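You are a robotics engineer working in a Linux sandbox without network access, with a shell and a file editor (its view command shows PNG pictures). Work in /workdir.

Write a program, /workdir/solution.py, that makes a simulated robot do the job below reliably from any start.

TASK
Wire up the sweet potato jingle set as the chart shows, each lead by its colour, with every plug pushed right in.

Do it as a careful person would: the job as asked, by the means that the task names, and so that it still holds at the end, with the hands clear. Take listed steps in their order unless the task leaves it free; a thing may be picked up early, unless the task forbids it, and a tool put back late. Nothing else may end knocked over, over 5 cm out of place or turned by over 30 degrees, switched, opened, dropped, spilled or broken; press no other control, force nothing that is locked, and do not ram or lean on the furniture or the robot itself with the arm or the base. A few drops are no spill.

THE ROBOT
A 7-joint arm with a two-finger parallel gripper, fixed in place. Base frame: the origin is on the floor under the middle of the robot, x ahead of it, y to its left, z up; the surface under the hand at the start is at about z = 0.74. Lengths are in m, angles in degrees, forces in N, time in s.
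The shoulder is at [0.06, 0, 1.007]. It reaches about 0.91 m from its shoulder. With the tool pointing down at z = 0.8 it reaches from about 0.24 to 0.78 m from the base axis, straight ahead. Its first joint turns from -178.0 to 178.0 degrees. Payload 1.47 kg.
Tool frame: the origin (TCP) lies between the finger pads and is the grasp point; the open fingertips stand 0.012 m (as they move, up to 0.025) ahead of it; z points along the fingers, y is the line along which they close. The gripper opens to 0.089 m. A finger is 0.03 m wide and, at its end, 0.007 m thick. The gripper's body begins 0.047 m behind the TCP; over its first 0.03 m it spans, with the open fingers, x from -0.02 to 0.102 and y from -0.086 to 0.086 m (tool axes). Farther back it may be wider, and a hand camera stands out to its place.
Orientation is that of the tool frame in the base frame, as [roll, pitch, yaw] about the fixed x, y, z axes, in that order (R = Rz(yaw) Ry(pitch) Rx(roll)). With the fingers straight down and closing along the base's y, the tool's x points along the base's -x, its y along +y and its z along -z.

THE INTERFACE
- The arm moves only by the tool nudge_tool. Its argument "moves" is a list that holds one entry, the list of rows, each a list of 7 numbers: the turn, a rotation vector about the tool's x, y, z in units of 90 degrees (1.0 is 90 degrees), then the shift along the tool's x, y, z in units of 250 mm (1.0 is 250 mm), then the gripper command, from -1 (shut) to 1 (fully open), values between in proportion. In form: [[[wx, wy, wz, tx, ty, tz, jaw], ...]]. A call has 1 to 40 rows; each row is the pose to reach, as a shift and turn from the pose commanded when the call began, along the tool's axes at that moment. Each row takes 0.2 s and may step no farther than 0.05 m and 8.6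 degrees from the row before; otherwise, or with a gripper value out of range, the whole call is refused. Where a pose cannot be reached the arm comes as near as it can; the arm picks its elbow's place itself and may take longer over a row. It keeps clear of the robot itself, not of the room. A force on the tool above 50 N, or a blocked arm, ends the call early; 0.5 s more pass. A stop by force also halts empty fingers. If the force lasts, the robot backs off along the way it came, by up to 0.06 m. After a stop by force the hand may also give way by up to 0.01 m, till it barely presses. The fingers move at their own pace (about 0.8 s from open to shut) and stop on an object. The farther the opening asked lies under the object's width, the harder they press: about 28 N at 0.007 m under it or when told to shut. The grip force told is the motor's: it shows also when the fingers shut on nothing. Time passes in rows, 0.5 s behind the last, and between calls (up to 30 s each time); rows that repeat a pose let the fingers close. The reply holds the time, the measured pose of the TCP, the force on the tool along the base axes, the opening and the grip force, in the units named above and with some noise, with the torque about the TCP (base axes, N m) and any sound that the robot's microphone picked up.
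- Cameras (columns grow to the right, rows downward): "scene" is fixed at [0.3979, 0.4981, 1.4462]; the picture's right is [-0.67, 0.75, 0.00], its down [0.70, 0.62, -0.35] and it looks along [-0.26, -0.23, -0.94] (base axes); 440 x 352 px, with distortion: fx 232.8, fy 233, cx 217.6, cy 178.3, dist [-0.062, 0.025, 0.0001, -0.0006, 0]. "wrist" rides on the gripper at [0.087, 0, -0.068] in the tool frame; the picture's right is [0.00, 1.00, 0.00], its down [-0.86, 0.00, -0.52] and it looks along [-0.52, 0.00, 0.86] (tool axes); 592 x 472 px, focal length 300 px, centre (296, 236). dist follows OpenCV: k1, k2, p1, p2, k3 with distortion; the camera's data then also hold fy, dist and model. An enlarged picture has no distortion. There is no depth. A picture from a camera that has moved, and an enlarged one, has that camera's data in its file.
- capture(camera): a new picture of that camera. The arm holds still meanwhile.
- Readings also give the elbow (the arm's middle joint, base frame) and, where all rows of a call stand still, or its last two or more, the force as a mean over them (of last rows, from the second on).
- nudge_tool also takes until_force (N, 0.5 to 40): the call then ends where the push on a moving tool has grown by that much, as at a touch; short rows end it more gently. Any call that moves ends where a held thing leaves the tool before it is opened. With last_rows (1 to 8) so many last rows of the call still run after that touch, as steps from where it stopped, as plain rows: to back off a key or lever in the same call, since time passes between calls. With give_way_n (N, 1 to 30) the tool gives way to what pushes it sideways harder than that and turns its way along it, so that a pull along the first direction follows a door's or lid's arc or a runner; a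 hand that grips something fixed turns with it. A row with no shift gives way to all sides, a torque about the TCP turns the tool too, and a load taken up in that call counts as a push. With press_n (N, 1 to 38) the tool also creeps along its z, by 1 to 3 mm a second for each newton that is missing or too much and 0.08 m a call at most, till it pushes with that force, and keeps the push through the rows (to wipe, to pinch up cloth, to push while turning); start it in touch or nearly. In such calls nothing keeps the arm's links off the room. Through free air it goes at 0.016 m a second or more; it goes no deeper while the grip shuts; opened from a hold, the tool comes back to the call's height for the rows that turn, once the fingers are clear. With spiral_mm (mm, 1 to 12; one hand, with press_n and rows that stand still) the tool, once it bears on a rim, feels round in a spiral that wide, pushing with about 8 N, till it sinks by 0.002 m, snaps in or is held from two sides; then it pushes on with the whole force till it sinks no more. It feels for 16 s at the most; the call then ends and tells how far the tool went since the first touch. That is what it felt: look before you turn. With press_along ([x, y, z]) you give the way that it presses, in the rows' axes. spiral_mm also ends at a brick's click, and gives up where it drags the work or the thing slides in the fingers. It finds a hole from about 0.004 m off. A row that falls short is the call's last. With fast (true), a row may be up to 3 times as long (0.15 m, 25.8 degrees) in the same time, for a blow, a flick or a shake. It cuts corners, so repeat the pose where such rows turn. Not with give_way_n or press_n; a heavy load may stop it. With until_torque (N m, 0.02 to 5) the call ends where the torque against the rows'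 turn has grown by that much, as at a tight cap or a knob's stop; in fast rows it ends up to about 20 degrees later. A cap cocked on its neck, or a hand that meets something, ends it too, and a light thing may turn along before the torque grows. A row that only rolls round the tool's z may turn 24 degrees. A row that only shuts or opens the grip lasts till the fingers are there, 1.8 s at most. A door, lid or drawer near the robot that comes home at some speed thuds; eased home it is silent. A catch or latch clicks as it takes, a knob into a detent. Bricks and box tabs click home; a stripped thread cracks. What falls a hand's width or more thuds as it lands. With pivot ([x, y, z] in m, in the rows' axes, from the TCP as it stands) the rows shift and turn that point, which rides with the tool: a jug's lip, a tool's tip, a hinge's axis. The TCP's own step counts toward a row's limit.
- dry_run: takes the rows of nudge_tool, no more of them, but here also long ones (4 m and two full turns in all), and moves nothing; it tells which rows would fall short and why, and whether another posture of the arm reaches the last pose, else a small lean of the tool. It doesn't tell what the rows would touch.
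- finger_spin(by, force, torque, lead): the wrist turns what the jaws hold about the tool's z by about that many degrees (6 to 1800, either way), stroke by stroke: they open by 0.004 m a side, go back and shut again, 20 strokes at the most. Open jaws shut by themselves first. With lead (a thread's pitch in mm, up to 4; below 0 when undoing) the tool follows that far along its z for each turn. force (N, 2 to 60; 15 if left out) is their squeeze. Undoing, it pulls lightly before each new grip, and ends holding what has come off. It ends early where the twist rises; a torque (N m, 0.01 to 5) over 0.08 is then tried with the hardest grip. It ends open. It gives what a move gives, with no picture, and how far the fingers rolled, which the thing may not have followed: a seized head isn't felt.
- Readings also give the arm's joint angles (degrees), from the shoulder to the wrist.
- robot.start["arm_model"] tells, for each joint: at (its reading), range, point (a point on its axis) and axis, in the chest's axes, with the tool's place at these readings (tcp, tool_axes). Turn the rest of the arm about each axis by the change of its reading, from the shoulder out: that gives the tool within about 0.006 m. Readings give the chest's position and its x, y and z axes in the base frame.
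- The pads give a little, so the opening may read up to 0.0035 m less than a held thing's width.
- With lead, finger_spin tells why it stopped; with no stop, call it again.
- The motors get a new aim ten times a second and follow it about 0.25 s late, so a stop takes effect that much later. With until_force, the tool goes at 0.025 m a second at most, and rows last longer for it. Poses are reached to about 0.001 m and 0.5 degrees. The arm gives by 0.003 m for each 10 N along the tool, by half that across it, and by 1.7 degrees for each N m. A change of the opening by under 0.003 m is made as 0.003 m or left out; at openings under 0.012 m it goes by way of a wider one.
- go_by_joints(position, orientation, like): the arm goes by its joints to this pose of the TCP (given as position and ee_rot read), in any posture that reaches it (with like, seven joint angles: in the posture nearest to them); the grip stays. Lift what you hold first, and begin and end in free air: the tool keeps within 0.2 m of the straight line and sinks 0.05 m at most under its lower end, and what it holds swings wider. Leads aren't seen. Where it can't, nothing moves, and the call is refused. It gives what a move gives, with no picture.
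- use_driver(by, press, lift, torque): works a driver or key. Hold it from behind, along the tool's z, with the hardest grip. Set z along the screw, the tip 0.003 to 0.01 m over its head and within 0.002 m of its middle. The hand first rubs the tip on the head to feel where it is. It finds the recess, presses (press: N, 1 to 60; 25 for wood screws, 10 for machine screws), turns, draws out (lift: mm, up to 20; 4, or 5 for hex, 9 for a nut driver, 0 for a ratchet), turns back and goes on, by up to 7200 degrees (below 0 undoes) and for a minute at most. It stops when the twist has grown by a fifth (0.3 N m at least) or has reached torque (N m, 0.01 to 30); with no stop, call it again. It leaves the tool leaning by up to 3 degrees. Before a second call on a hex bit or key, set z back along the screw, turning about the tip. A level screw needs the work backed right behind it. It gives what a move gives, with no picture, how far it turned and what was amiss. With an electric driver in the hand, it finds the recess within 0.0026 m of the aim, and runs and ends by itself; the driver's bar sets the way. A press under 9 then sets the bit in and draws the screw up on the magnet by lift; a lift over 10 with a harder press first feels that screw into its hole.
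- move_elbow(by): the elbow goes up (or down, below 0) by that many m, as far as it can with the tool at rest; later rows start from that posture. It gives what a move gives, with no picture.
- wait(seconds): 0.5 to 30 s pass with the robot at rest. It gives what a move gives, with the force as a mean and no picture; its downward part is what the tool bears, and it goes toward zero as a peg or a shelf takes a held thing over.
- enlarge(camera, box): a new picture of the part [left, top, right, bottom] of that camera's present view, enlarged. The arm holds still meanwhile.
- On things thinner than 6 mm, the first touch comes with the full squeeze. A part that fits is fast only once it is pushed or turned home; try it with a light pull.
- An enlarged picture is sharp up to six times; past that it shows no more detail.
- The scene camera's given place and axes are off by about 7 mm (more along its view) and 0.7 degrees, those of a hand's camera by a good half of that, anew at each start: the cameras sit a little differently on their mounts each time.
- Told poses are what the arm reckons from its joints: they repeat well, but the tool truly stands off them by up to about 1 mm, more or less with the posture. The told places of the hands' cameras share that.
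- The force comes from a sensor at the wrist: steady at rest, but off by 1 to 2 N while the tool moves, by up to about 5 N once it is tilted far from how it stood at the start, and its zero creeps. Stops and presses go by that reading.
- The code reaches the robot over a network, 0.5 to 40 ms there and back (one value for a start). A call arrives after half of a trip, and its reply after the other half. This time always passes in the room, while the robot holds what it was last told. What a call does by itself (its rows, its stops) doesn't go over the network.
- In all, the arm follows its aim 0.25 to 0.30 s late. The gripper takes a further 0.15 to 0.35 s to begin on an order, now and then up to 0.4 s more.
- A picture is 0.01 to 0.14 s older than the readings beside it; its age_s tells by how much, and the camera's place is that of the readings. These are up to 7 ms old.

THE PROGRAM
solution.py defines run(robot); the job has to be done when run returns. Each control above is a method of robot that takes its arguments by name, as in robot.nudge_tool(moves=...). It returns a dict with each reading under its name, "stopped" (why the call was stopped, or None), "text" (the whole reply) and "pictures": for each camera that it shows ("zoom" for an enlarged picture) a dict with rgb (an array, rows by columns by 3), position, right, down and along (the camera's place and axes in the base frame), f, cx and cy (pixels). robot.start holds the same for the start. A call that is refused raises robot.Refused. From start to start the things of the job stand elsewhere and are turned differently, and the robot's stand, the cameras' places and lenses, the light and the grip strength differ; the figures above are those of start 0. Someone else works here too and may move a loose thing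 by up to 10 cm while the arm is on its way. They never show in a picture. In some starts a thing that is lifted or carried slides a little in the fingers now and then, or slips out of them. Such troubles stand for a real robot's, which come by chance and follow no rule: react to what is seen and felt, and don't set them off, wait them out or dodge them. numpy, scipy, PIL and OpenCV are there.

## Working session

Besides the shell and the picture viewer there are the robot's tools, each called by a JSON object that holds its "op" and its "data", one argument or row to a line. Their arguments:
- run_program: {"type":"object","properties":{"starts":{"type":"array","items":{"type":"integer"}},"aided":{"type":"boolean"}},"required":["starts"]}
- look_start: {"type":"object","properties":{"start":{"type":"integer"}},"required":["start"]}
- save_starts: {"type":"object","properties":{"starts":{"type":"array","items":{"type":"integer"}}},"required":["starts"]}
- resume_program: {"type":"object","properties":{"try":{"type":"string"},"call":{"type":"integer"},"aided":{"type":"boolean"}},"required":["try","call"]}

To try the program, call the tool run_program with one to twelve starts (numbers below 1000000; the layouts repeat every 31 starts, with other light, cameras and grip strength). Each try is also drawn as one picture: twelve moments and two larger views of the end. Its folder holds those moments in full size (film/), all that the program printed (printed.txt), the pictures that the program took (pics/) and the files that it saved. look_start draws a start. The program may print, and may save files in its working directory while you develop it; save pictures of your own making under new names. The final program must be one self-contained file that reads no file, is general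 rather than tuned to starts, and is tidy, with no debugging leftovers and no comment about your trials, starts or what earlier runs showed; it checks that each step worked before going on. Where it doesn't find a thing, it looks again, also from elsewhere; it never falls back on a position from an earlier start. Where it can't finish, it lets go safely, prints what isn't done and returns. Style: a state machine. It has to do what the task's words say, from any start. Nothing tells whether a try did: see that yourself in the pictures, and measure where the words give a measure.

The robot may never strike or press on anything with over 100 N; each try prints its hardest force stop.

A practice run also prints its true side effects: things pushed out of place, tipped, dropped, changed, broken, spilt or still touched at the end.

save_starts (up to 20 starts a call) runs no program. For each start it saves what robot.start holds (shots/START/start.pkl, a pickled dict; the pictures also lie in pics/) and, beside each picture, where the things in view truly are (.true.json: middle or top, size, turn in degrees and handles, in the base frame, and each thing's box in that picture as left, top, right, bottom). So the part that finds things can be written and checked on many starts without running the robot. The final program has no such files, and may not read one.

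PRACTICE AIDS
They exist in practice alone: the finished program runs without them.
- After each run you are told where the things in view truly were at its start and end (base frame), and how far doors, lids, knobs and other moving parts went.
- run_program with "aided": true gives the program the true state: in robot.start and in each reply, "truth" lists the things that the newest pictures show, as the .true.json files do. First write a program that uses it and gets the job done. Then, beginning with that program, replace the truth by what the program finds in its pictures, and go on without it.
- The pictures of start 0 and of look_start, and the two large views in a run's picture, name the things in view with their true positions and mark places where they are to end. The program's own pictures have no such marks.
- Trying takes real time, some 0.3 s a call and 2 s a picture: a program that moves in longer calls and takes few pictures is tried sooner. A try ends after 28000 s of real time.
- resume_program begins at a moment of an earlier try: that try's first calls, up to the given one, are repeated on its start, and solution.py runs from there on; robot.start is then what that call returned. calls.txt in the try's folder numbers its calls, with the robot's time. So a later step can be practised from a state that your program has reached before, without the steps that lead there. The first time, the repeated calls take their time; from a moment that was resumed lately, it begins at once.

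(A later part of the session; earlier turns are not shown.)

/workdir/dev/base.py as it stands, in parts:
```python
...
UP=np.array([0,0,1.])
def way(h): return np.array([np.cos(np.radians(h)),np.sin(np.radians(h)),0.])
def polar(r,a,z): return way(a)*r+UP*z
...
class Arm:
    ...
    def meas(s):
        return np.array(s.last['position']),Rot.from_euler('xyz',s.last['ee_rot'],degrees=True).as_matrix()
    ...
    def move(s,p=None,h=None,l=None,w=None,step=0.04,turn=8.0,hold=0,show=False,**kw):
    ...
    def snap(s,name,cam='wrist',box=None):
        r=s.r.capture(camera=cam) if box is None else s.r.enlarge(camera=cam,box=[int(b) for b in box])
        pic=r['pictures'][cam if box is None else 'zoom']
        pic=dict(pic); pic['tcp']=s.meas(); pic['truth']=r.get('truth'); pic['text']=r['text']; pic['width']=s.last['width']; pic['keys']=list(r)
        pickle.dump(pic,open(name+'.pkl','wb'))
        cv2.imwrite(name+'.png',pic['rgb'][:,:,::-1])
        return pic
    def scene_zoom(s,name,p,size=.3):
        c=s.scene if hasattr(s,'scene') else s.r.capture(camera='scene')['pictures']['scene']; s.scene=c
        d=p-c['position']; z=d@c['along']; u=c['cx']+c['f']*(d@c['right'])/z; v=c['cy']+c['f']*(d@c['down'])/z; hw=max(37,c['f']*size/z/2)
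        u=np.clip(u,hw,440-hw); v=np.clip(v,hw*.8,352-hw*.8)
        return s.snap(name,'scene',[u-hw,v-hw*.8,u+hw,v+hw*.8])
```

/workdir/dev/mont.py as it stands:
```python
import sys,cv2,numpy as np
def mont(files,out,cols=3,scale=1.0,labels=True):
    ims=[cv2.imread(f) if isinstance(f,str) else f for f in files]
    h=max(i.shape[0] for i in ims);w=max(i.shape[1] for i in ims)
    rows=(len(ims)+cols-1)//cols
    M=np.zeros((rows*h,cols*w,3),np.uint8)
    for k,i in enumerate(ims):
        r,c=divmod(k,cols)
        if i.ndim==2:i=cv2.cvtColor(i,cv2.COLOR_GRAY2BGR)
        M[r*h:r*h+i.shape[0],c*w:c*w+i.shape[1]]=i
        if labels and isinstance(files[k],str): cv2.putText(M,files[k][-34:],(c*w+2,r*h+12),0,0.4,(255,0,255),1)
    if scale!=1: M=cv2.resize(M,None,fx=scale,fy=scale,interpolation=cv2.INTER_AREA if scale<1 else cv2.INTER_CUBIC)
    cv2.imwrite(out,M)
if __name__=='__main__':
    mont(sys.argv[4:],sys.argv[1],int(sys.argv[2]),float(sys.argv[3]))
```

```bash
cd /workdir/runs/005_start0; head -c 2500 printed.txt; python3 -c "
import sys;sys.path.insert(0,'../../dev')
from mont import *
ims=[cv2.resize(cv2.imread(n+'.png'),(592,472)) for n in ['fing88','fing30','fing00','fingz30','fingz14','survey','prof0','prof1','prof2']]
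mont(ims,'/tmp/m1.png',3)"
```

```text
move [0.2581 0.3686 1.    ] err [ 0.4 -0.3  0. ] [ 0.2  0.1 -0.1] F [0.0, -0.3, -0.2] w 0.0888 0.0 q [60, -11, 2, 123, 0, 68, 6] None t 4.0 real 2.0
move [0.2581 0.3686 0.86  ] err [ 0.1 -0.1  0.1] [ 0.1  0.1 -0.2] F [0.2, 0.1, 0.0] w 0.0888 0.1 q [58, -1, 3, 137, 0, 44, 6] None t 5.5 real 0.8
move [0.2581 0.3686 0.86  ] err [ 0.1 -0.   0.3] [ 0.1  0.1 -0.2] F [0.2, 0.1, -0.2] w 0.0888 0.1 q [58, -1, 3, 137, 0, 44, 6] None t 6.9 real 0.9
['stopped', 'text', 'taken', 'truth', 'pictures']
move [0.2581 0.3686 0.86  ] err [ 0.1 -0.   0.2] [ 0.1  0.1 -0.2] F [0.0, 0.1, -0.1] w 0.0601 0.1 q [58, -1, 3, 137, 0, 44, 6] None t 8.8 real 1.0
['stopped', 'text', 'taken', 'truth', 'pictures']
move [0.2581 0.3686 0.86  ] err [ 0.1 -0.   0.2] [ 0.1  0.1 -0.2] F [0.1, 0.1, -0.1] w 0.03 0.1 q [58, -1, 3, 137, 0, 44, 6] None t 10.8 real 0.9
['stopped', 'text', 'taken', 'truth', 'pictures']
move [0.2581 0.3686 0.86  ] err [ 0.1 -0.   0.2] [ 0.1  0.1 -0.2] F [0.1, 0.2, -0.2] w 0.0201 0.2 q [58, -1, 3, 137, 0, 44, 6] None t 12.6 real 0.9
['stopped', 'text', 'taken', 'truth', 'pictures']
move [0.2581 0.3686 0.86  ] err [ 0.2 -0.   0.2] [ 0.1  0.1 -0.2] F [0.1, 0.1, -0.2] w 0.0139 0.1 q [58, -1, 3, 137, 0, 44, 6] None t 14.4 real 0.9
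['stopped', 'text', 'taken', 'truth', 'pictures']
move [0.2581 0.3686 0.86  ] err [ 0.1 -0.   0.2] [ 0.1  0.1 -0.2] F [0.1, 0.1, -0.2] w 0.0 22.6 q [58, -1, 3, 137, 0, 44, 6] None t 16.2 real 1.1
['stopped', 'text', 'taken', 'truth', 'pictures']
move [0.2581 0.3686 0.95  ] err [ 0.2 -0.1 -0.3] [ 0.2  0.2 -0.2] F [0.0, 0.2, -0.5] w 0.0201 0.0 q [58, -9, 4, 129, 1, 59, 6] None t 17.4 real 0.6
move [0.1539 0.4229 0.95  ] err [-0.2  0.   0.2] [-0.07 -0.1  -0.25] F [-0.6, -0.6, -0.7] w 0.0201 0.0 q [131, -25, -73, 143, 52, 46, -119] None t 20.8 real 1.8
t: 23.7
position: [0.1543, 0.4225, 0.95]
ee_rot: [-121.5, -17.3, 58.1]
force: [-0.6, -0.2, -0.8]
torque: [0.09, 0.04, -0.08]
width: 0.0201
gripper_force: 0.1
joint angles: [122.2, -16.3, -66.3, 142.3, 60.6, 53.5, -54.5]
elbow: [0.134, -0.0271, 1.2939]
joints allow a turn about the tool's z of: [230.0, -210.0]
chest position: [-0.0002, 0.0, 1.0071]
chest axes: [[1.0, 0.0, 0.0], [0.0, 1.0, 0.0], [0.0, 0.0, 1.0]]
t: 26.7
position: [0.154, 0.4228, 0.9498]
ee_rot: [-179.6, -60.1, 137.8]
force: [-0.7, -0.4, -0.4]
torque: [0.05, -0.02, -0.08]
width: 0.0201
gripper_force: 0.1
joint angles: [130.8, -24.4, -73.2, 143.0, 53.0, 47.1, -119.6]
elbow: [0.1679, -0.0481, 1.2801]
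joints allow a turn about the tool's z of: 
```

View /tmp/m1.png

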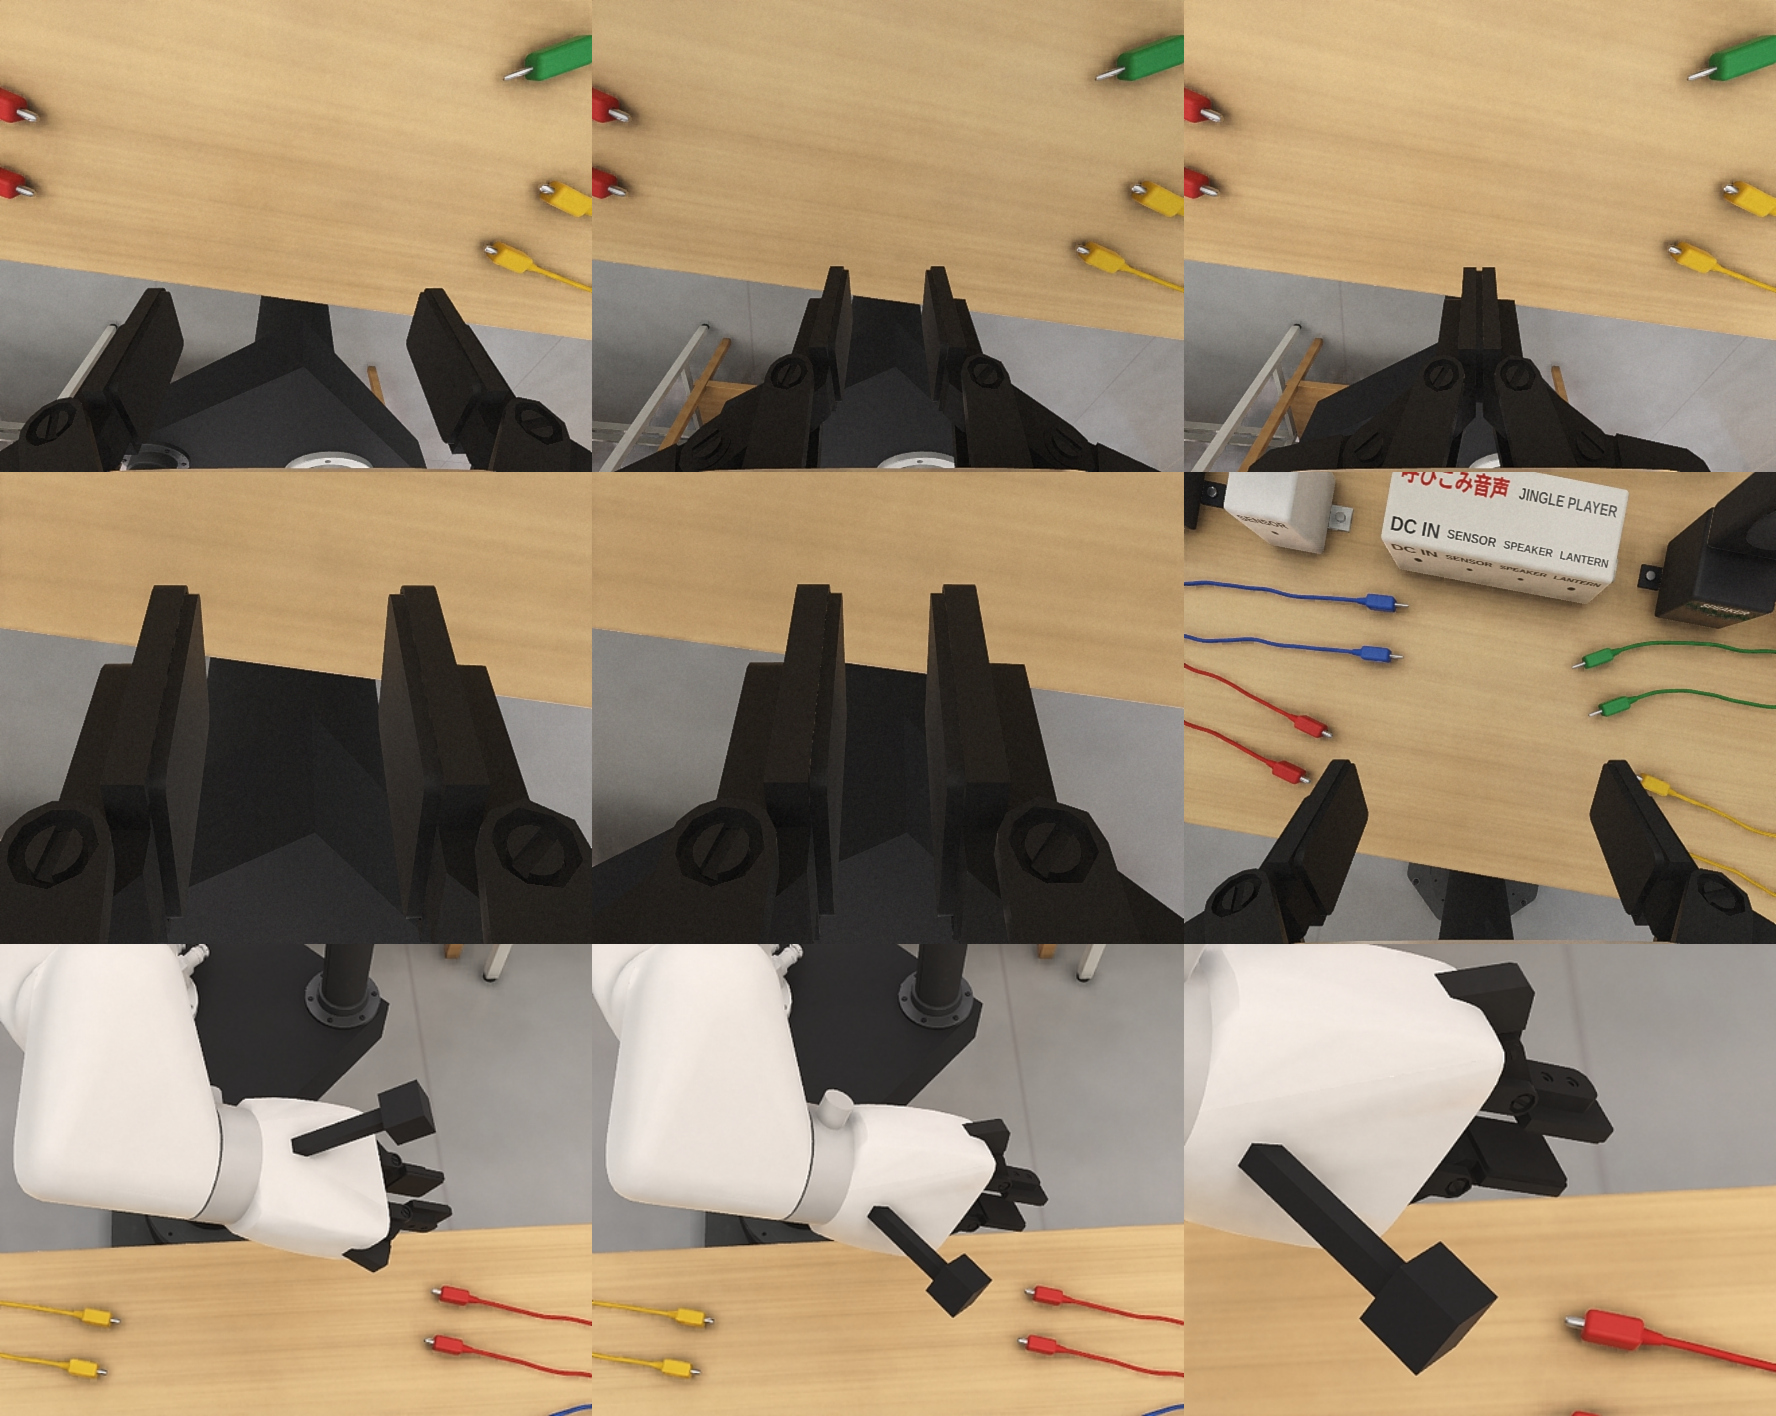

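```bash
cd /workdir/runs/005_start0; python3 ../../dev/mont.py /tmp/m1.png 3 1 battB.png sensorB.png playerB.png spkB.png lantB.png playerA.png battAz.png spkAz.png lantAz.png
```

```text
(no output)
```

View /tmp/m1.png

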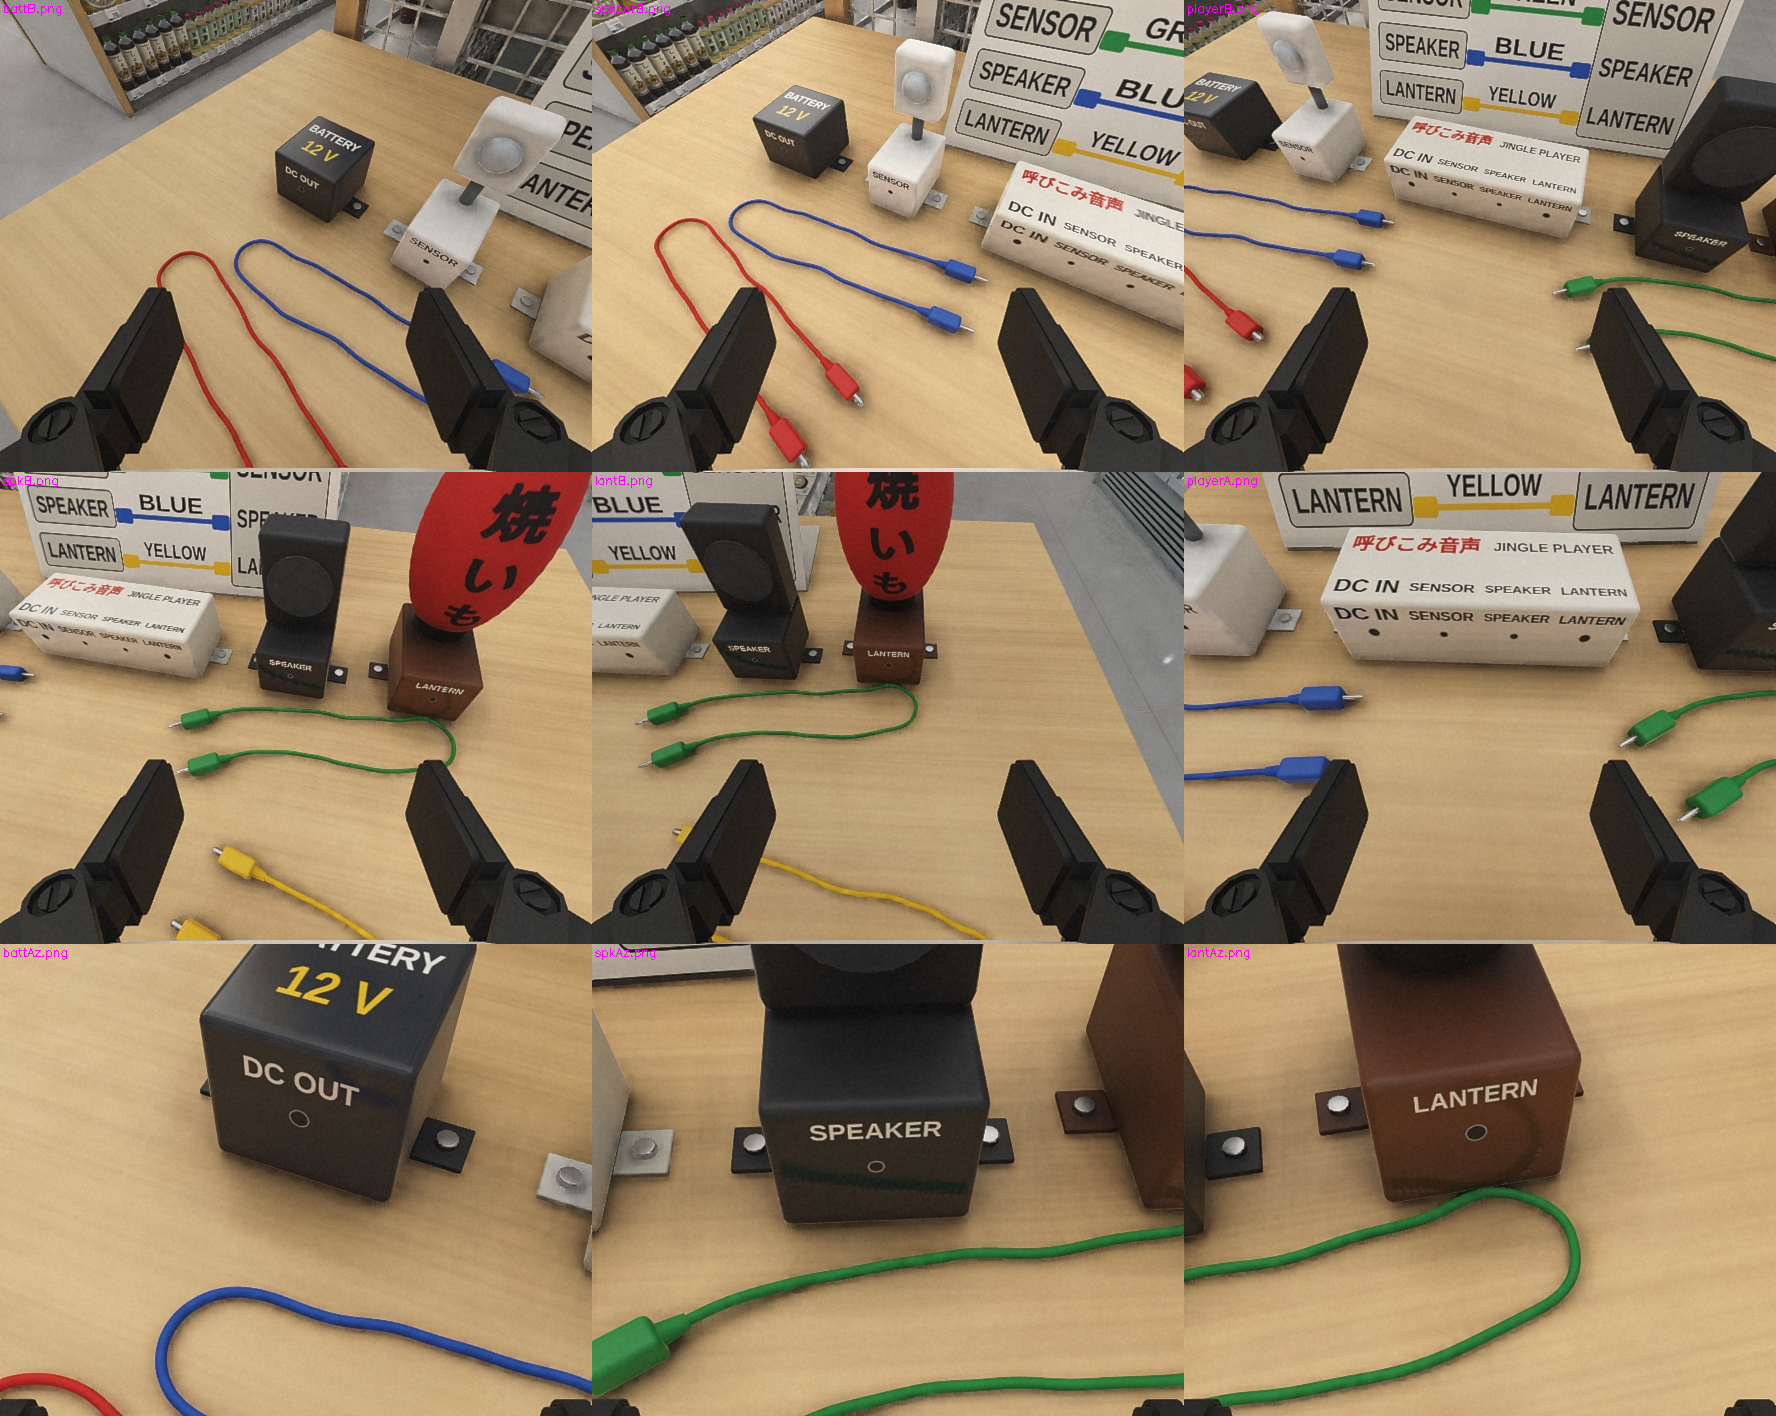

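```bash
cd /workdir; cat > dev/ba.py <<'E'
import pickle,glob,numpy as np,cv2,sys
from scipy.optimize import least_squares
from scipy.spatial.transform import Rotation as Rot
def load(f):
    p=pickle.load(open(f,'rb')); p['name']=f
    A=np.column_stack([p['right'],p['down'],p['along']]); U,_,V=np.linalg.svd(A); p['A']=U@V
    return p
def cam(p,x):
    return p['position']+p['A']@x[:3], p['A']@Rot.from_rotvec(x[3:6]).as_matrix()
PC=0.5
def rays(p,x,uv):
    c,A=cam(p,x); uv=np.atleast_2d(uv).astype(float); f=p['f']*(1+(x[6] if len(x)>6 else 0))
    r=np.c_[(uv[:,0]+PC-p['cx'])/f,(uv[:,1]+PC-p['cy'])/f,np.ones(len(uv))]@A.T
    return c,r/np.linalg.norm(r,axis=1)[:,None]
def proj(p,x,P):
    c,A=cam(p,x); q=(np.asarray(P)-c)@A; f=p['f']*(1+(x[6] if len(x)>6 else 0))
    return np.stack([q[...,0]/q[...,2]*f+p['cx']-PC,q[...,1]/q[...,2]*f+p['cy']-PC],-1)
def tri(obs,x):
    M=np.zeros((3,3));b=np.zeros(3);L=[]
    for p,uv in obs:
        c,r=rays(p,x,uv); r=r[0]; Q=np.eye(3)-np.outer(r,r); M+=Q; b+=Q@c; L.append((Q,c))
    P=np.linalg.solve(M,b); return P,[round(1e3*np.linalg.norm(Q@(P-c)),2) for Q,c in L]
def calib(pics,nf=6):
    sift=cv2.SIFT_create(1500,contrastThreshold=0.03)
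    F=[]
    for p in pics:
        k,d=sift.detectAndCompute(cv2.cvtColor(p['rgb'],cv2.COLOR_RGB2GRAY),None); F.append((np.array([a.pt for a in k])-0.25,d))
    pairs=[]
    def epi(i,j,a,b,x):
        c1,r1=rays(pics[i],x,a); c2,r2=rays(pics[j],x,b)
        n=np.cross(r1,r2); s=np.linalg.norm(n,axis=1); d=(n@(c2-c1))/s
        t=np.einsum('ij,ij->i',np.cross(c2-c1,r2),n)/s**2
        return d,t,s,c1+r1*t[:,None]
    for i in range(len(pics)):
        for j in range(i):
            if np.linalg.norm(pics[i]['position']-pics[j]['position'])<.03 or F[i][1] is None or F[j][1] is None or len(F[j][1])<3: continue
            m=[a for a,b in cv2.BFMatcher().knnMatch(F[i][1],F[j][1],2) if a.distance<.7*b.distance]
            if len(m)<5: continue
            a=F[i][0][[q.queryIdx for q in m]];b=F[j][0][[q.trainIdx for q in m]]
            d,t,s,P=epi(i,j,a,b,np.zeros(6)); ok=(abs(d)<.008)&(t>.05)&(t<.7)&(s>.1)&(P[:,2]>.73)
            if ok.sum()>4: pairs.append((i,j,a[ok][:40],b[ok][:40]))
    res=lambda x:np.concatenate([epi(*q,x)[0] for q in pairs])*1e3
    r=least_squares(res,np.zeros(nf),loss='soft_l1',f_scale=.3,x_scale=1e-3)
    r=least_squares(res,r.x,loss='cauchy',f_scale=.3,x_scale=1e-3)
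    print(len(pairs),len(r.fun),np.round(r.x[:3]*1e3,2),np.round(np.degrees(r.x[3:6]),3),r.x[6:],'med',np.median(abs(r.fun)),np.median(abs(res(np.zeros(6)))))
    return r.x
if __name__=='__main__':
    pics=[load(f) for d in sys.argv[1:] for f in sorted(glob.glob(d+'/*.pkl')) if 'prof' not in f and 'sc.' not in f and ('fing' not in f or 'fing88' in f)]
    calib(pics,7)
    x=calib(pics); np.save('/tmp/x0.npy',x)
E
python3 dev/ba.py runs/004_start0 runs/005_start0
```

```text
179 3405 [-0.39  1.43 -0.79] [-0.043  0.423 -0.134] [-0.00024866] med 0.6626984760512735 2.1105153934081193
179 3405 [-0.39  1.44 -0.89] [-0.044  0.422 -0.134] [] med 0.6645610396503349 2.1105153934081193
```

```bash
cd /workdir; cat > dev/geo.py <<'E'
import sys;sys.path.insert(0,'dev')
from ba import *
from mont import mont
x=np.load('/tmp/x0.npy')
L=lambda r,n:load(f'runs/00{r}_start0/{n}.pkl')
fl=lambda u,v:(591-u,471-v)
np.set_printoptions(precision=4,suppress=True)
S={}
for n,obs in dict(
 batt=[(5,'battAz',(299,174.5)),(5,'battB',(301,189)),(4,'battz',fl(301,71.5))],
 spk=[(5,'spkAz',(284,222)),(5,'spkB',(290,204)),(4,'spkz',fl(292,142)),(5,'lantB',(162.5,188))],
 lant=[(5,'lantAz',(292,188)),(5,'lantB',(296,193)),(4,'lantz',fl(307,112)),(5,'spkB',(433,227))],
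 sens=[(5,'sensorB',(297,191)),(5,'battB',(426,261)),(4,'sensor',fl(297,145.5)),(4,'batt',fl(506,169))],
 p0=[(5,'playerA',(190,160)),(5,'playerB',(227,184)),(5,'sensorB',(425,241)),(4,'player',fl(194,148.5))],
 p1=[(5,'playerA',(260,162)),(5,'playerB',(270,194)),(5,'sensorB',(479,263)),(4,'playerz',fl(195,117))],
 p2=[(5,'playerA',(330,164)),(5,'playerB',(315,204)),(5,'spkB',(125,177)),(4,'playerz',fl(402,128))],
 p3=[(5,'playerA',(400,166)),(5,'playerB',(362,215)),(5,'spkB',(167,184)),(4,'player',fl(404,159))],
 pTL=[(5,'playerA',(137,131)),(5,'playerB',(199,159)),(5,'sensorB',(397,218))],
 pBL=[(5,'playerA',(164,58)),(5,'playerB',(226,116)),(5,'sensorB',(425,161))],
 pBR=[(5,'playerA',(435,63)),(5,'playerB',(404,148)),(5,'spkB',(211,124))],
 spkTopL=[(5,'spkB',(260,52)),(5,'lantB',(89,40))],
 spkTopR=[(5,'spkB',(348,60)),(5,'lantB',(181,43))],
 sensTL=[(5,'battB',(476,107)),(5,'sensorB',(303,46))],
 sensTR=[(5,'battB',(556,128)),(5,'sensorB',(359,56))],
 sensDome=[(5,'battB',(498,154)),(5,'sensorB',(324,86)),(5,'playerB',(100,53))],
 ).items():
    P,r=tri([(L(a,b),uv) for a,b,uv in obs],x); S[n]=P; print(n,P,r)
pickle.dump(S,open('/tmp/S.pkl','wb'))
print([np.linalg.norm(S[f'p{i+1}']-S[f'p{i}']) for i in range(3)], np.degrees(np.arctan2(*(S['p3']-S['p0'])[1::-1]))+90)
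def onz(p,uv,z):
    c,r=rays(p,x,uv); return c+r[0]*(z-c[2])/r[0,2]
for n,p,a,b in [('batt',L(5,'battAz'),(222,208),(386,257)),('spk',L(5,'spkAz'),(196,278),(372,271)),('lant',L(5,'lantAz'),(207,258),(374,230)),('sens',L(4,'sensor'),fl(268,184),fl(332,187))]:
    A,B=onz(p,a,.7405),onz(p,b,.7405); h=np.degrees(np.arctan2(*(B-A)[1::-1]))+90
    print(n,h,(S[n]-A)@[np.cos(np.radians(h)),np.sin(np.radians(h)),0], 'radial',np.degrees(np.arctan2(S[n][1],S[n][0]-.06)))
E
python3 dev/geo.py
```

```text
batt [0.1448 0.7735 0.7722] [np.float64(0.43), np.float64(0.48), np.float64(0.08)]
spk [0.5326 0.3867 0.7725] [np.float64(0.58), np.float64(0.84), np.float64(1.64), np.float64(0.28)]
lant [0.6334 0.2888 0.7709] [np.float64(0.43), np.float64(1.07), np.float64(1.32), np.float64(0.25)]
sens [0.2437 0.6748 0.7722] [np.float64(0.61), np.float64(0.33), np.float64(0.26), np.float64(0.4)]
p0 [0.3373 0.5806 0.7726] [np.float64(0.96), np.float64(2.15), np.float64(0.95), np.float64(1.13)]
p1 [0.3707 0.5459 0.7736] [np.float64(0.98), np.float64(1.87), np.float64(0.44), np.float64(1.08)]
p2 [0.404  0.5122 0.7743] [np.float64(0.9), np.float64(1.55), np.float64(0.77), np.float64(1.7)]
p3 [0.4378 0.4791 0.7738] [np.float64(0.74), np.float64(1.39), np.float64(0.58), np.float64(1.66)]
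pTL [0.3187 0.6049 0.7915] [np.float64(2.6), np.float64(3.36), np.float64(4.26)]
pBL [0.369  0.6513 0.8   ] [np.float64(3.0), np.float64(2.77), np.float64(0.58)]
pBR [0.5093 0.5139 0.8004] [np.float64(1.75), np.float64(3.2), np.float64(1.75)]
spkTopL [0.5468 0.4534 0.888 ] [np.float64(0.2), np.float64(0.2)]
spkTopR [0.609  0.4157 0.8807] [np.float64(0.2), np.float64(0.2)]
sensTL [0.2693 0.7447 0.8776] [np.float64(1.82), np.float64(1.82)]
sensTR [0.3082 0.7111 0.8801] [np.float64(0.9), np.float64(0.9)]
sensDome [0.2739 0.7052 0.8646] [np.float64(1.42), np.float64(2.38), np.float64(1.25)]
[np.float64(0.04816564958214095), np.float64(0.047369019524024045), np.float64(0.047353109470568325)] 44.722007824756034
batt 47.017953124977744 -0.001711753565884371 radial 83.7442086190698
spk 45.2122570457294 -0.002262881167320017 radial 39.28835148892079
lant 45.289940824314684 -0.0001187667659920573 radial 26.730690485282853
sens 54.81945407304848 0.003518304890610505 radial 74.77162110859915
```

```bash
cd /workdir; cat > dev/geo2.py <<'E'
import sys;sys.path.insert(0,'dev')
from ba import *
from mont import mont
x=np.load('/tmp/x0.npy'); S=pickle.load(open('/tmp/S.pkl','rb'))
L=lambda r,n:load(f'runs/00{r}_start0/{n}.pkl')
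S['player']=(S['p0']+S['p3'])/2
H=dict(batt=47,spk=45.2,lant=45.3,sens=53,player=44.7)
def fr(n):
    h=np.radians(H[n]); f=np.array([np.cos(h),np.sin(h),0]); r=np.array([np.sin(h),-np.cos(h),0]); o=S[n].copy(); o[2]=.74; return o,r,f
def rect(p,o,a,b,na,nb):
    P=o+a*np.arange(na)[None,:,None]+b*np.arange(nb)[:,None,None]
    uv=proj(p,x,P).astype(np.float32); im=cv2.remap(p['rgb'][:,:,::-1],uv[...,0],uv[...,1],cv2.INTER_CUBIC)
    for k in range(0,max(na,nb),40):
        if k<na: im[::4,k]=(255,0,255)
        if k<nb: im[k,::4]=(255,0,255)
    return im
U=np.array([0,0,1.]);ims=[]
for n,p in [('batt',L(5,'battAz')),('spk',L(5,'spkAz')),('lant',L(5,'lantAz')),('sens',L(5,'sensorAz'))]:
    o,r,f=fr(n); ims.append(rect(p,o-r*.05+U*.08,r*.00025,-U*.00025,400,360))
o,r,f=fr('player'); a=rect(L(5,'playerA'),o-r*.1+U*.08,r*.00025,-U*.00025,800,360); b=rect(L(5,'survey'),o-r*.1+U*.06+f*.08,r*.00025,-f*.00025,800,360)
top=np.vstack([np.hstack(ims),np.hstack([a,b])])
M=dict(batt=[(.035,0,.07,0,.062)],spk=[(.03,0,.07,0,.06),(.03,.03,.07,.06,.145)],lant=[(.03,0,.07,0,.06),(.04,.01,.09,.07,.21)],sens=[(.023,0,.07,0,.06),(.023,.04,.062,.095,.145)],player=[(.1,0,.07,0,.06)])
ims=[]
for p in [L(5,'spkB'),L(5,'sensorB'),L(4,'front')]:
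    im=p['rgb'][:,:,::-1].copy()
    for n in M:
        o,r,f=fr(n)
        for w,d0,d1,z0,z1 in M[n]:
            C=np.array([o+r*a+f*b+U*c for a in(-w,w) for b in(d0,d1) for c in(z0,z1)]); uv=proj(p,x,C)
            for i in range(8):
                for j in(1,2,4):
                    if i&j==0: cv2.line(im,tuple(int(v*16) for v in uv[i]),tuple(int(v*16) for v in uv[i|j]),(255,255,0),1,16,4)
    ims.append(im)
bot=cv2.resize(np.hstack(ims),(1600,425))
cv2.imwrite('/tmp/m1.png',np.vstack([top,bot]))
E
python3 dev/geo2.py
```

```text
(no output)
```

View /tmp/m1.png

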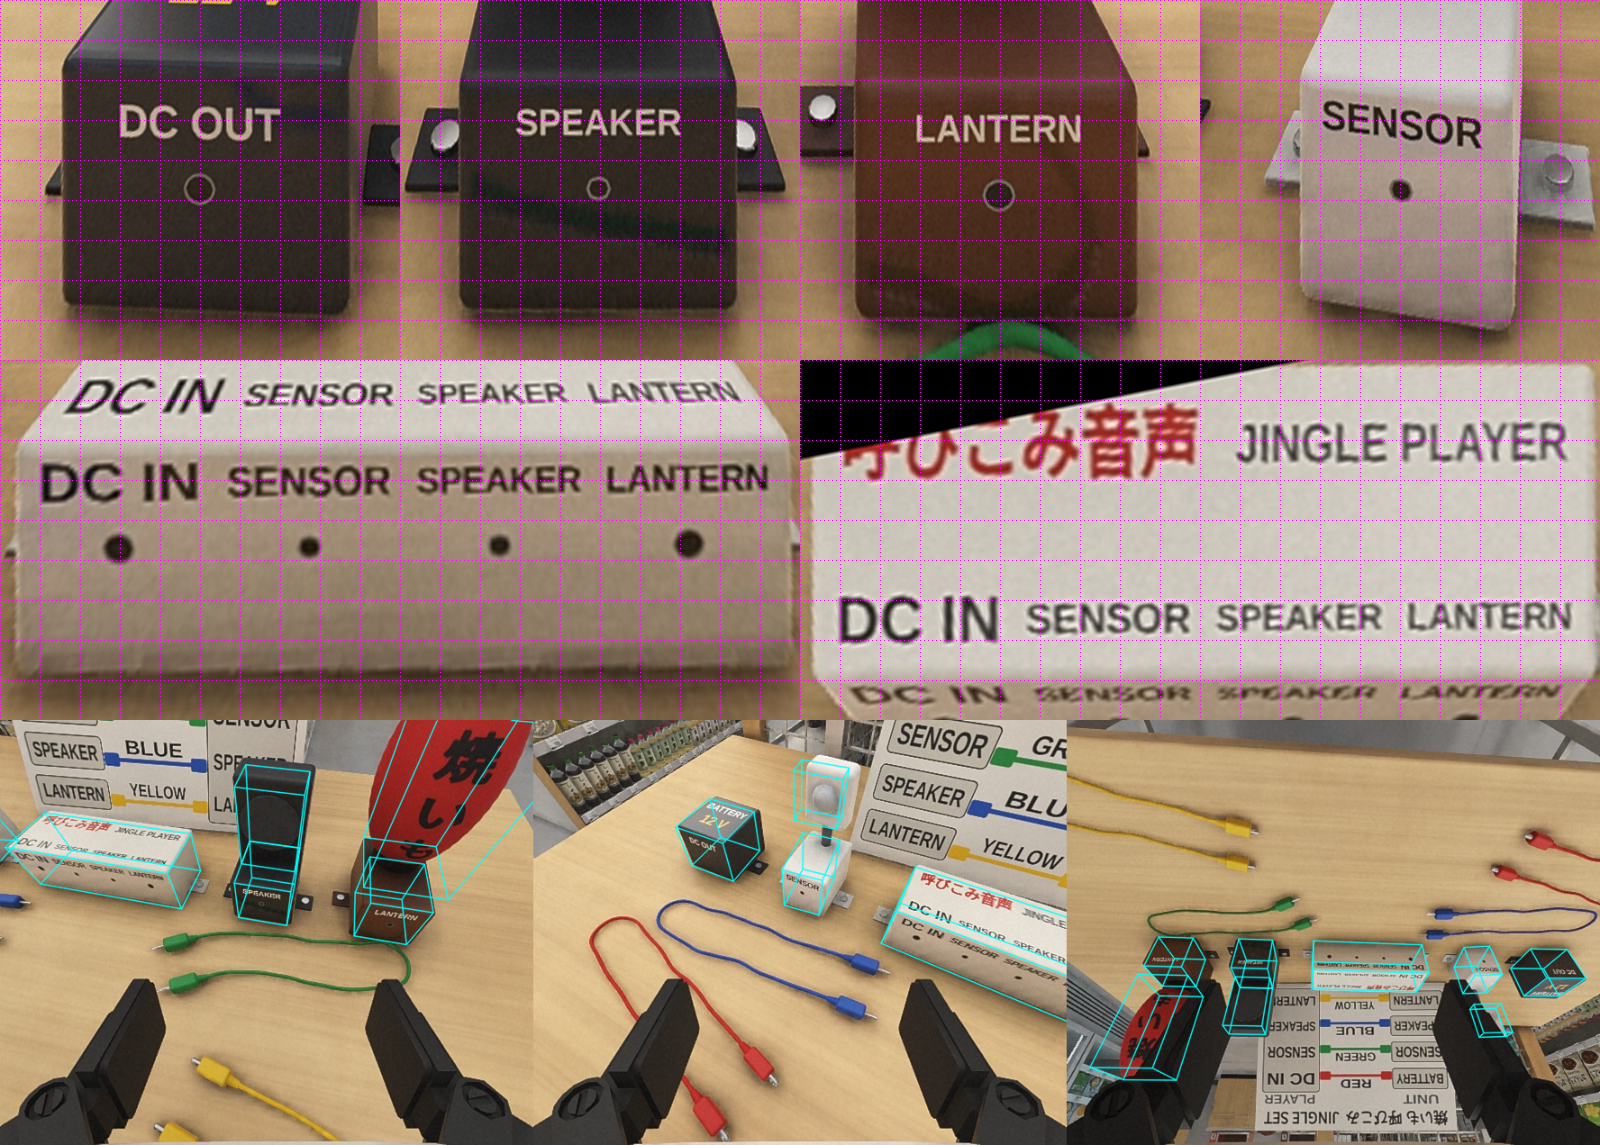

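```bash
cd /workdir; cat dev/base.py > solution.py; cat >> solution.py <<'E'
def plugs(r,c):
    return [(t['centre'],t['yaw'],t['tilt']) for t in r.get('truth') if t['name']==c+' plug']
def run(robot):
    a=Arm(robot)
    P=np.array([.41,.269,0]); h=122-180
    a.move(polar(.45,45,.95),45,0)
    a.move(polar(.45,45,.78),h,0,w=.02)
    a.move(polar(.45,45,.755),step=.002,until_force=3,show=True)
    print(a.meas())
    a.move(polar(.45,45,.80),w=.034)
    a.move(P+UP*.83+way(122)*.087,hold=2)
    a.snap('top',box=[216,0,376,128])
    a.move(P+UP*.80,hold=2)
    a.snap('hover'); a.snap('hoverz',box=[196,160,396,320])
    a.move(P+UP*.766,hold=2,step=.01)
    a.snap('down',box=[196,240,396,400])
    a.move(w=0,hold=4,show=True)
    p=a.snap('grip',box=[196,240,396,400]); print(plugs(p,'yellow'))
    a.move(P+UP*.83,step=.02,show=True)
    p=a.snap('lift',box=[196,240,396,400]); print(plugs(p,'yellow'))
    a.scene_zoom('s1',a.p,.5)
    S=np.array([.4378,.4791,.770]); f=way(44.7)
    a.move(S-f*.06+UP*.06,44.7-180,step=.02,show=True)
    a.scene_zoom('s2',a.p,.7)
    a.move(S-f*.033+UP*.019,step=.02,hold=2)
    p=a.snap('pre',box=[196,260,396,420]); print(plugs(p,'yellow'))
    a.snap('prew')
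    a.scene_zoom('s3',a.p,.7)
E
```

```text
(no output)
```

{"op": "run_program", "data": {
  "starts": [0],
  "aided": true
}}

```text
start 0: the program ran to its end; ended at 25 s after 23 calls; force stops 0; side effects: jg yellow lead b is still touched; picture: runs/006_start0/film.png
truly, at the start (base frame, m): red lead middle [0.062, 0.629, 0.743]; red plug middle [0.109, 0.493, 0.747], turned -151.0 degrees; red plug middle [0.155, 0.518, 0.747], turned -151.0 degrees; green lead middle [0.548, 0.313, 0.743]; green plug middle [0.419, 0.359, 0.747], turned 75.0 degrees; green plug middle [0.433, 0.41, 0.747], turned 75.0 degrees; blue lead middle [0.16, 0.653, 0.743]; blue plug middle [0.253, 0.539, 0.747], turned -131.0 degrees; blue plug middle [0.287, 0.578, 0.747], turned -131.0 degrees; yellow lead middle [0.462, 0.134, 0.743]; yellow plug middle [0.365, 0.241, 0.747], turned 32.0 degrees; yellow plug middle [0.41, 0.269, 0.747], turned 32.0 degrees
truly, at the end (base frame, m): red lead middle [0.062, 0.629, 0.743]; red plug middle [0.109, 0.493, 0.747], turned -151.0 degrees; red plug middle [0.155, 0.518, 0.747], turned -151.0 degrees; green lead middle [0.548, 0.313, 0.743]; green plug middle [0.419, 0.359, 0.747], turned 75.0 degrees; green plug middle [0.433, 0.41, 0.747], turned 75.0 degrees; blue lead middle [0.16, 0.653, 0.743]; blue plug middle [0.253, 0.539, 0.747], turned -131.0 degrees; blue plug middle [0.287, 0.578, 0.747], turned -131.0 degrees; yellow lead middle [0.44, 0.288, 0.747]; yellow plug middle [0.329, 0.236, 0.747], turned 55.0 degrees; yellow plug middle [0.413, 0.457, 0.771], turned -45.0 degrees; wiring chart middle [0.565, 0.7, 0.873], turned -41.0 degrees
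0, 108] None t 7.1 real 1.7
move [0.3182 0.3182 0.755 ] err [ 0.6 -0.1  9.9] [-0.1  0.1  0.1] F [-0.2, 0.1, 0.1] w 0.0195 0.0 q [54, 12, -3, 142, 1, 27, 108] stopped in row 10: the force on the tool changed by as much as was asked; the commanded pose now lies on the row's line, as far along as the tool got t 9.6 real 1.6
torque: [-0.04, -0.01, -0.01] | joints allow a turn about the tool's z of: [70.0, -330.0] | stopped in row 10: the force on the tool changed by as much as was asked; the commanded pose now lies on the row's line, as far along as the tool got
(array([0.3188, 0.3181, 0.7649]), array([[ 5.28437530e-01, -8.48972004e-01, -5.59437358e-04],
       [-8.48970395e-01, -5.28434944e-01, -2.40403053e-03],
       [ 1.74532837e-03,  1.74532571e-03, -9.99996954e-01]]))
move [0.3182 0.3182 0.8   ] err [-0.5 -0.5  0.3] [ 0.2 -0.1 -0.1] F [-0.4, 0.0, -0.3] w 0.0337 0.1 q [54, 6, -3, 142, 0, 33, 109] None t 10.9 real 0.7
move [0.3639 0.3428 0.83  ] err [-0.5 -0.3  0.5] [ 0.2 -0.1  0. ] F [0.0, 0.1, -0.3] w 0.0337 0.1 q [53, 10, -4, 130, 1, 40, 106] None t 12.2 real 0.8
move [0.41  0.269 0.8  ] err [ 0.1  0.3 -0.2] [ 0.2 -0.1  0. ] F [-0.1, 0.0, -0.3] w 0.0337 0.2 q [45, 11, -8, 135, 2, 34, 94] None t 13.8 real 0.9
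move [0.41  0.269 0.766] err [ 0.   0.  -0.1] [ 0.2 -0.  -0. ] F [-0.1, 0.4, -0.4] w 0.0337 0.0 q [45, 16, -7, 135, 4, 29, 93] None t 15.6 real 1.0
move [0.41  0.269 0.766] err [-0.1  0.   0. ] [ 0.2 -0.  -0. ] F [0.0, 0.3, -0.2] w 0.0139 28.3 q [45, 16, -7, 135, 4, 29, 93] None t 17.8 real 2.0
mean force: [-0.07, 0.28, -0.2] | torque: [-0.04, -0.03, -0.01] | joints allow a turn about the tool's z of: [120.0, -310.0]
[([0.365, 0.241, 0.747], 32.0, 90), ([0.411, 0.269, 0.747], 32.0, 90)]
move [0.41  0.269 0.83 ] err [-0.2 -0.6  0. ] [ 0.2 -0.1  0. ] F [-0.3, 0.0, -0.6] w 0.0139 27.8 q [45, 7, -8, 134, 1, 39, 95] None t 19.2 real 2.4
torque: [0.0, -0.04, -0.01] | joints allow a turn about the tool's z of: [80.0, -270.0]
[([0.365, 0.241, 0.747], 32.0, 90), ([0.411, 0.268, 0.811], 32.0, 90)]
move [0.3952 0.4369 0.83  ] err [-0.2 -0.5  0.5] [-0.  -0.3 -0.2] F [-0.1, -0.2, -0.4] w 0.0139 27.7 q [80, 28, -31, 108, 19, 49, 175] None t 22.6 real 6.8
torque: [0.02, -0.03, 0.0] | joints allow a turn about the tool's z of: [20.0, -360.0]
move [0.4143 0.4559 0.789 ] err [-0.7  0.6  0.5] [-0.  -0.3 -0.2] F [-0.2, 0.0, -0.7] w 0.0139 28.1 q [76, 37, -28, 101, 22, 48, 173] None t 24.9 real 5.1
[([0.329, 0.236, 0.747], 54.0, 90), ([0.413, 0.457, 0.771], -45.0, 90)]
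```

```bash
cd /workdir/runs/006_start0; tail -3 calls.txt; python3 ../../dev/mont.py /tmp/m1.png 3 0.9 top.png hoverz.png down.png grip.png lift.png pre.png prew.png s2.png s3.png
```

```text
21 24.9 s enlarge
22 24.9 s capture
23 25.0 s enlarge
```

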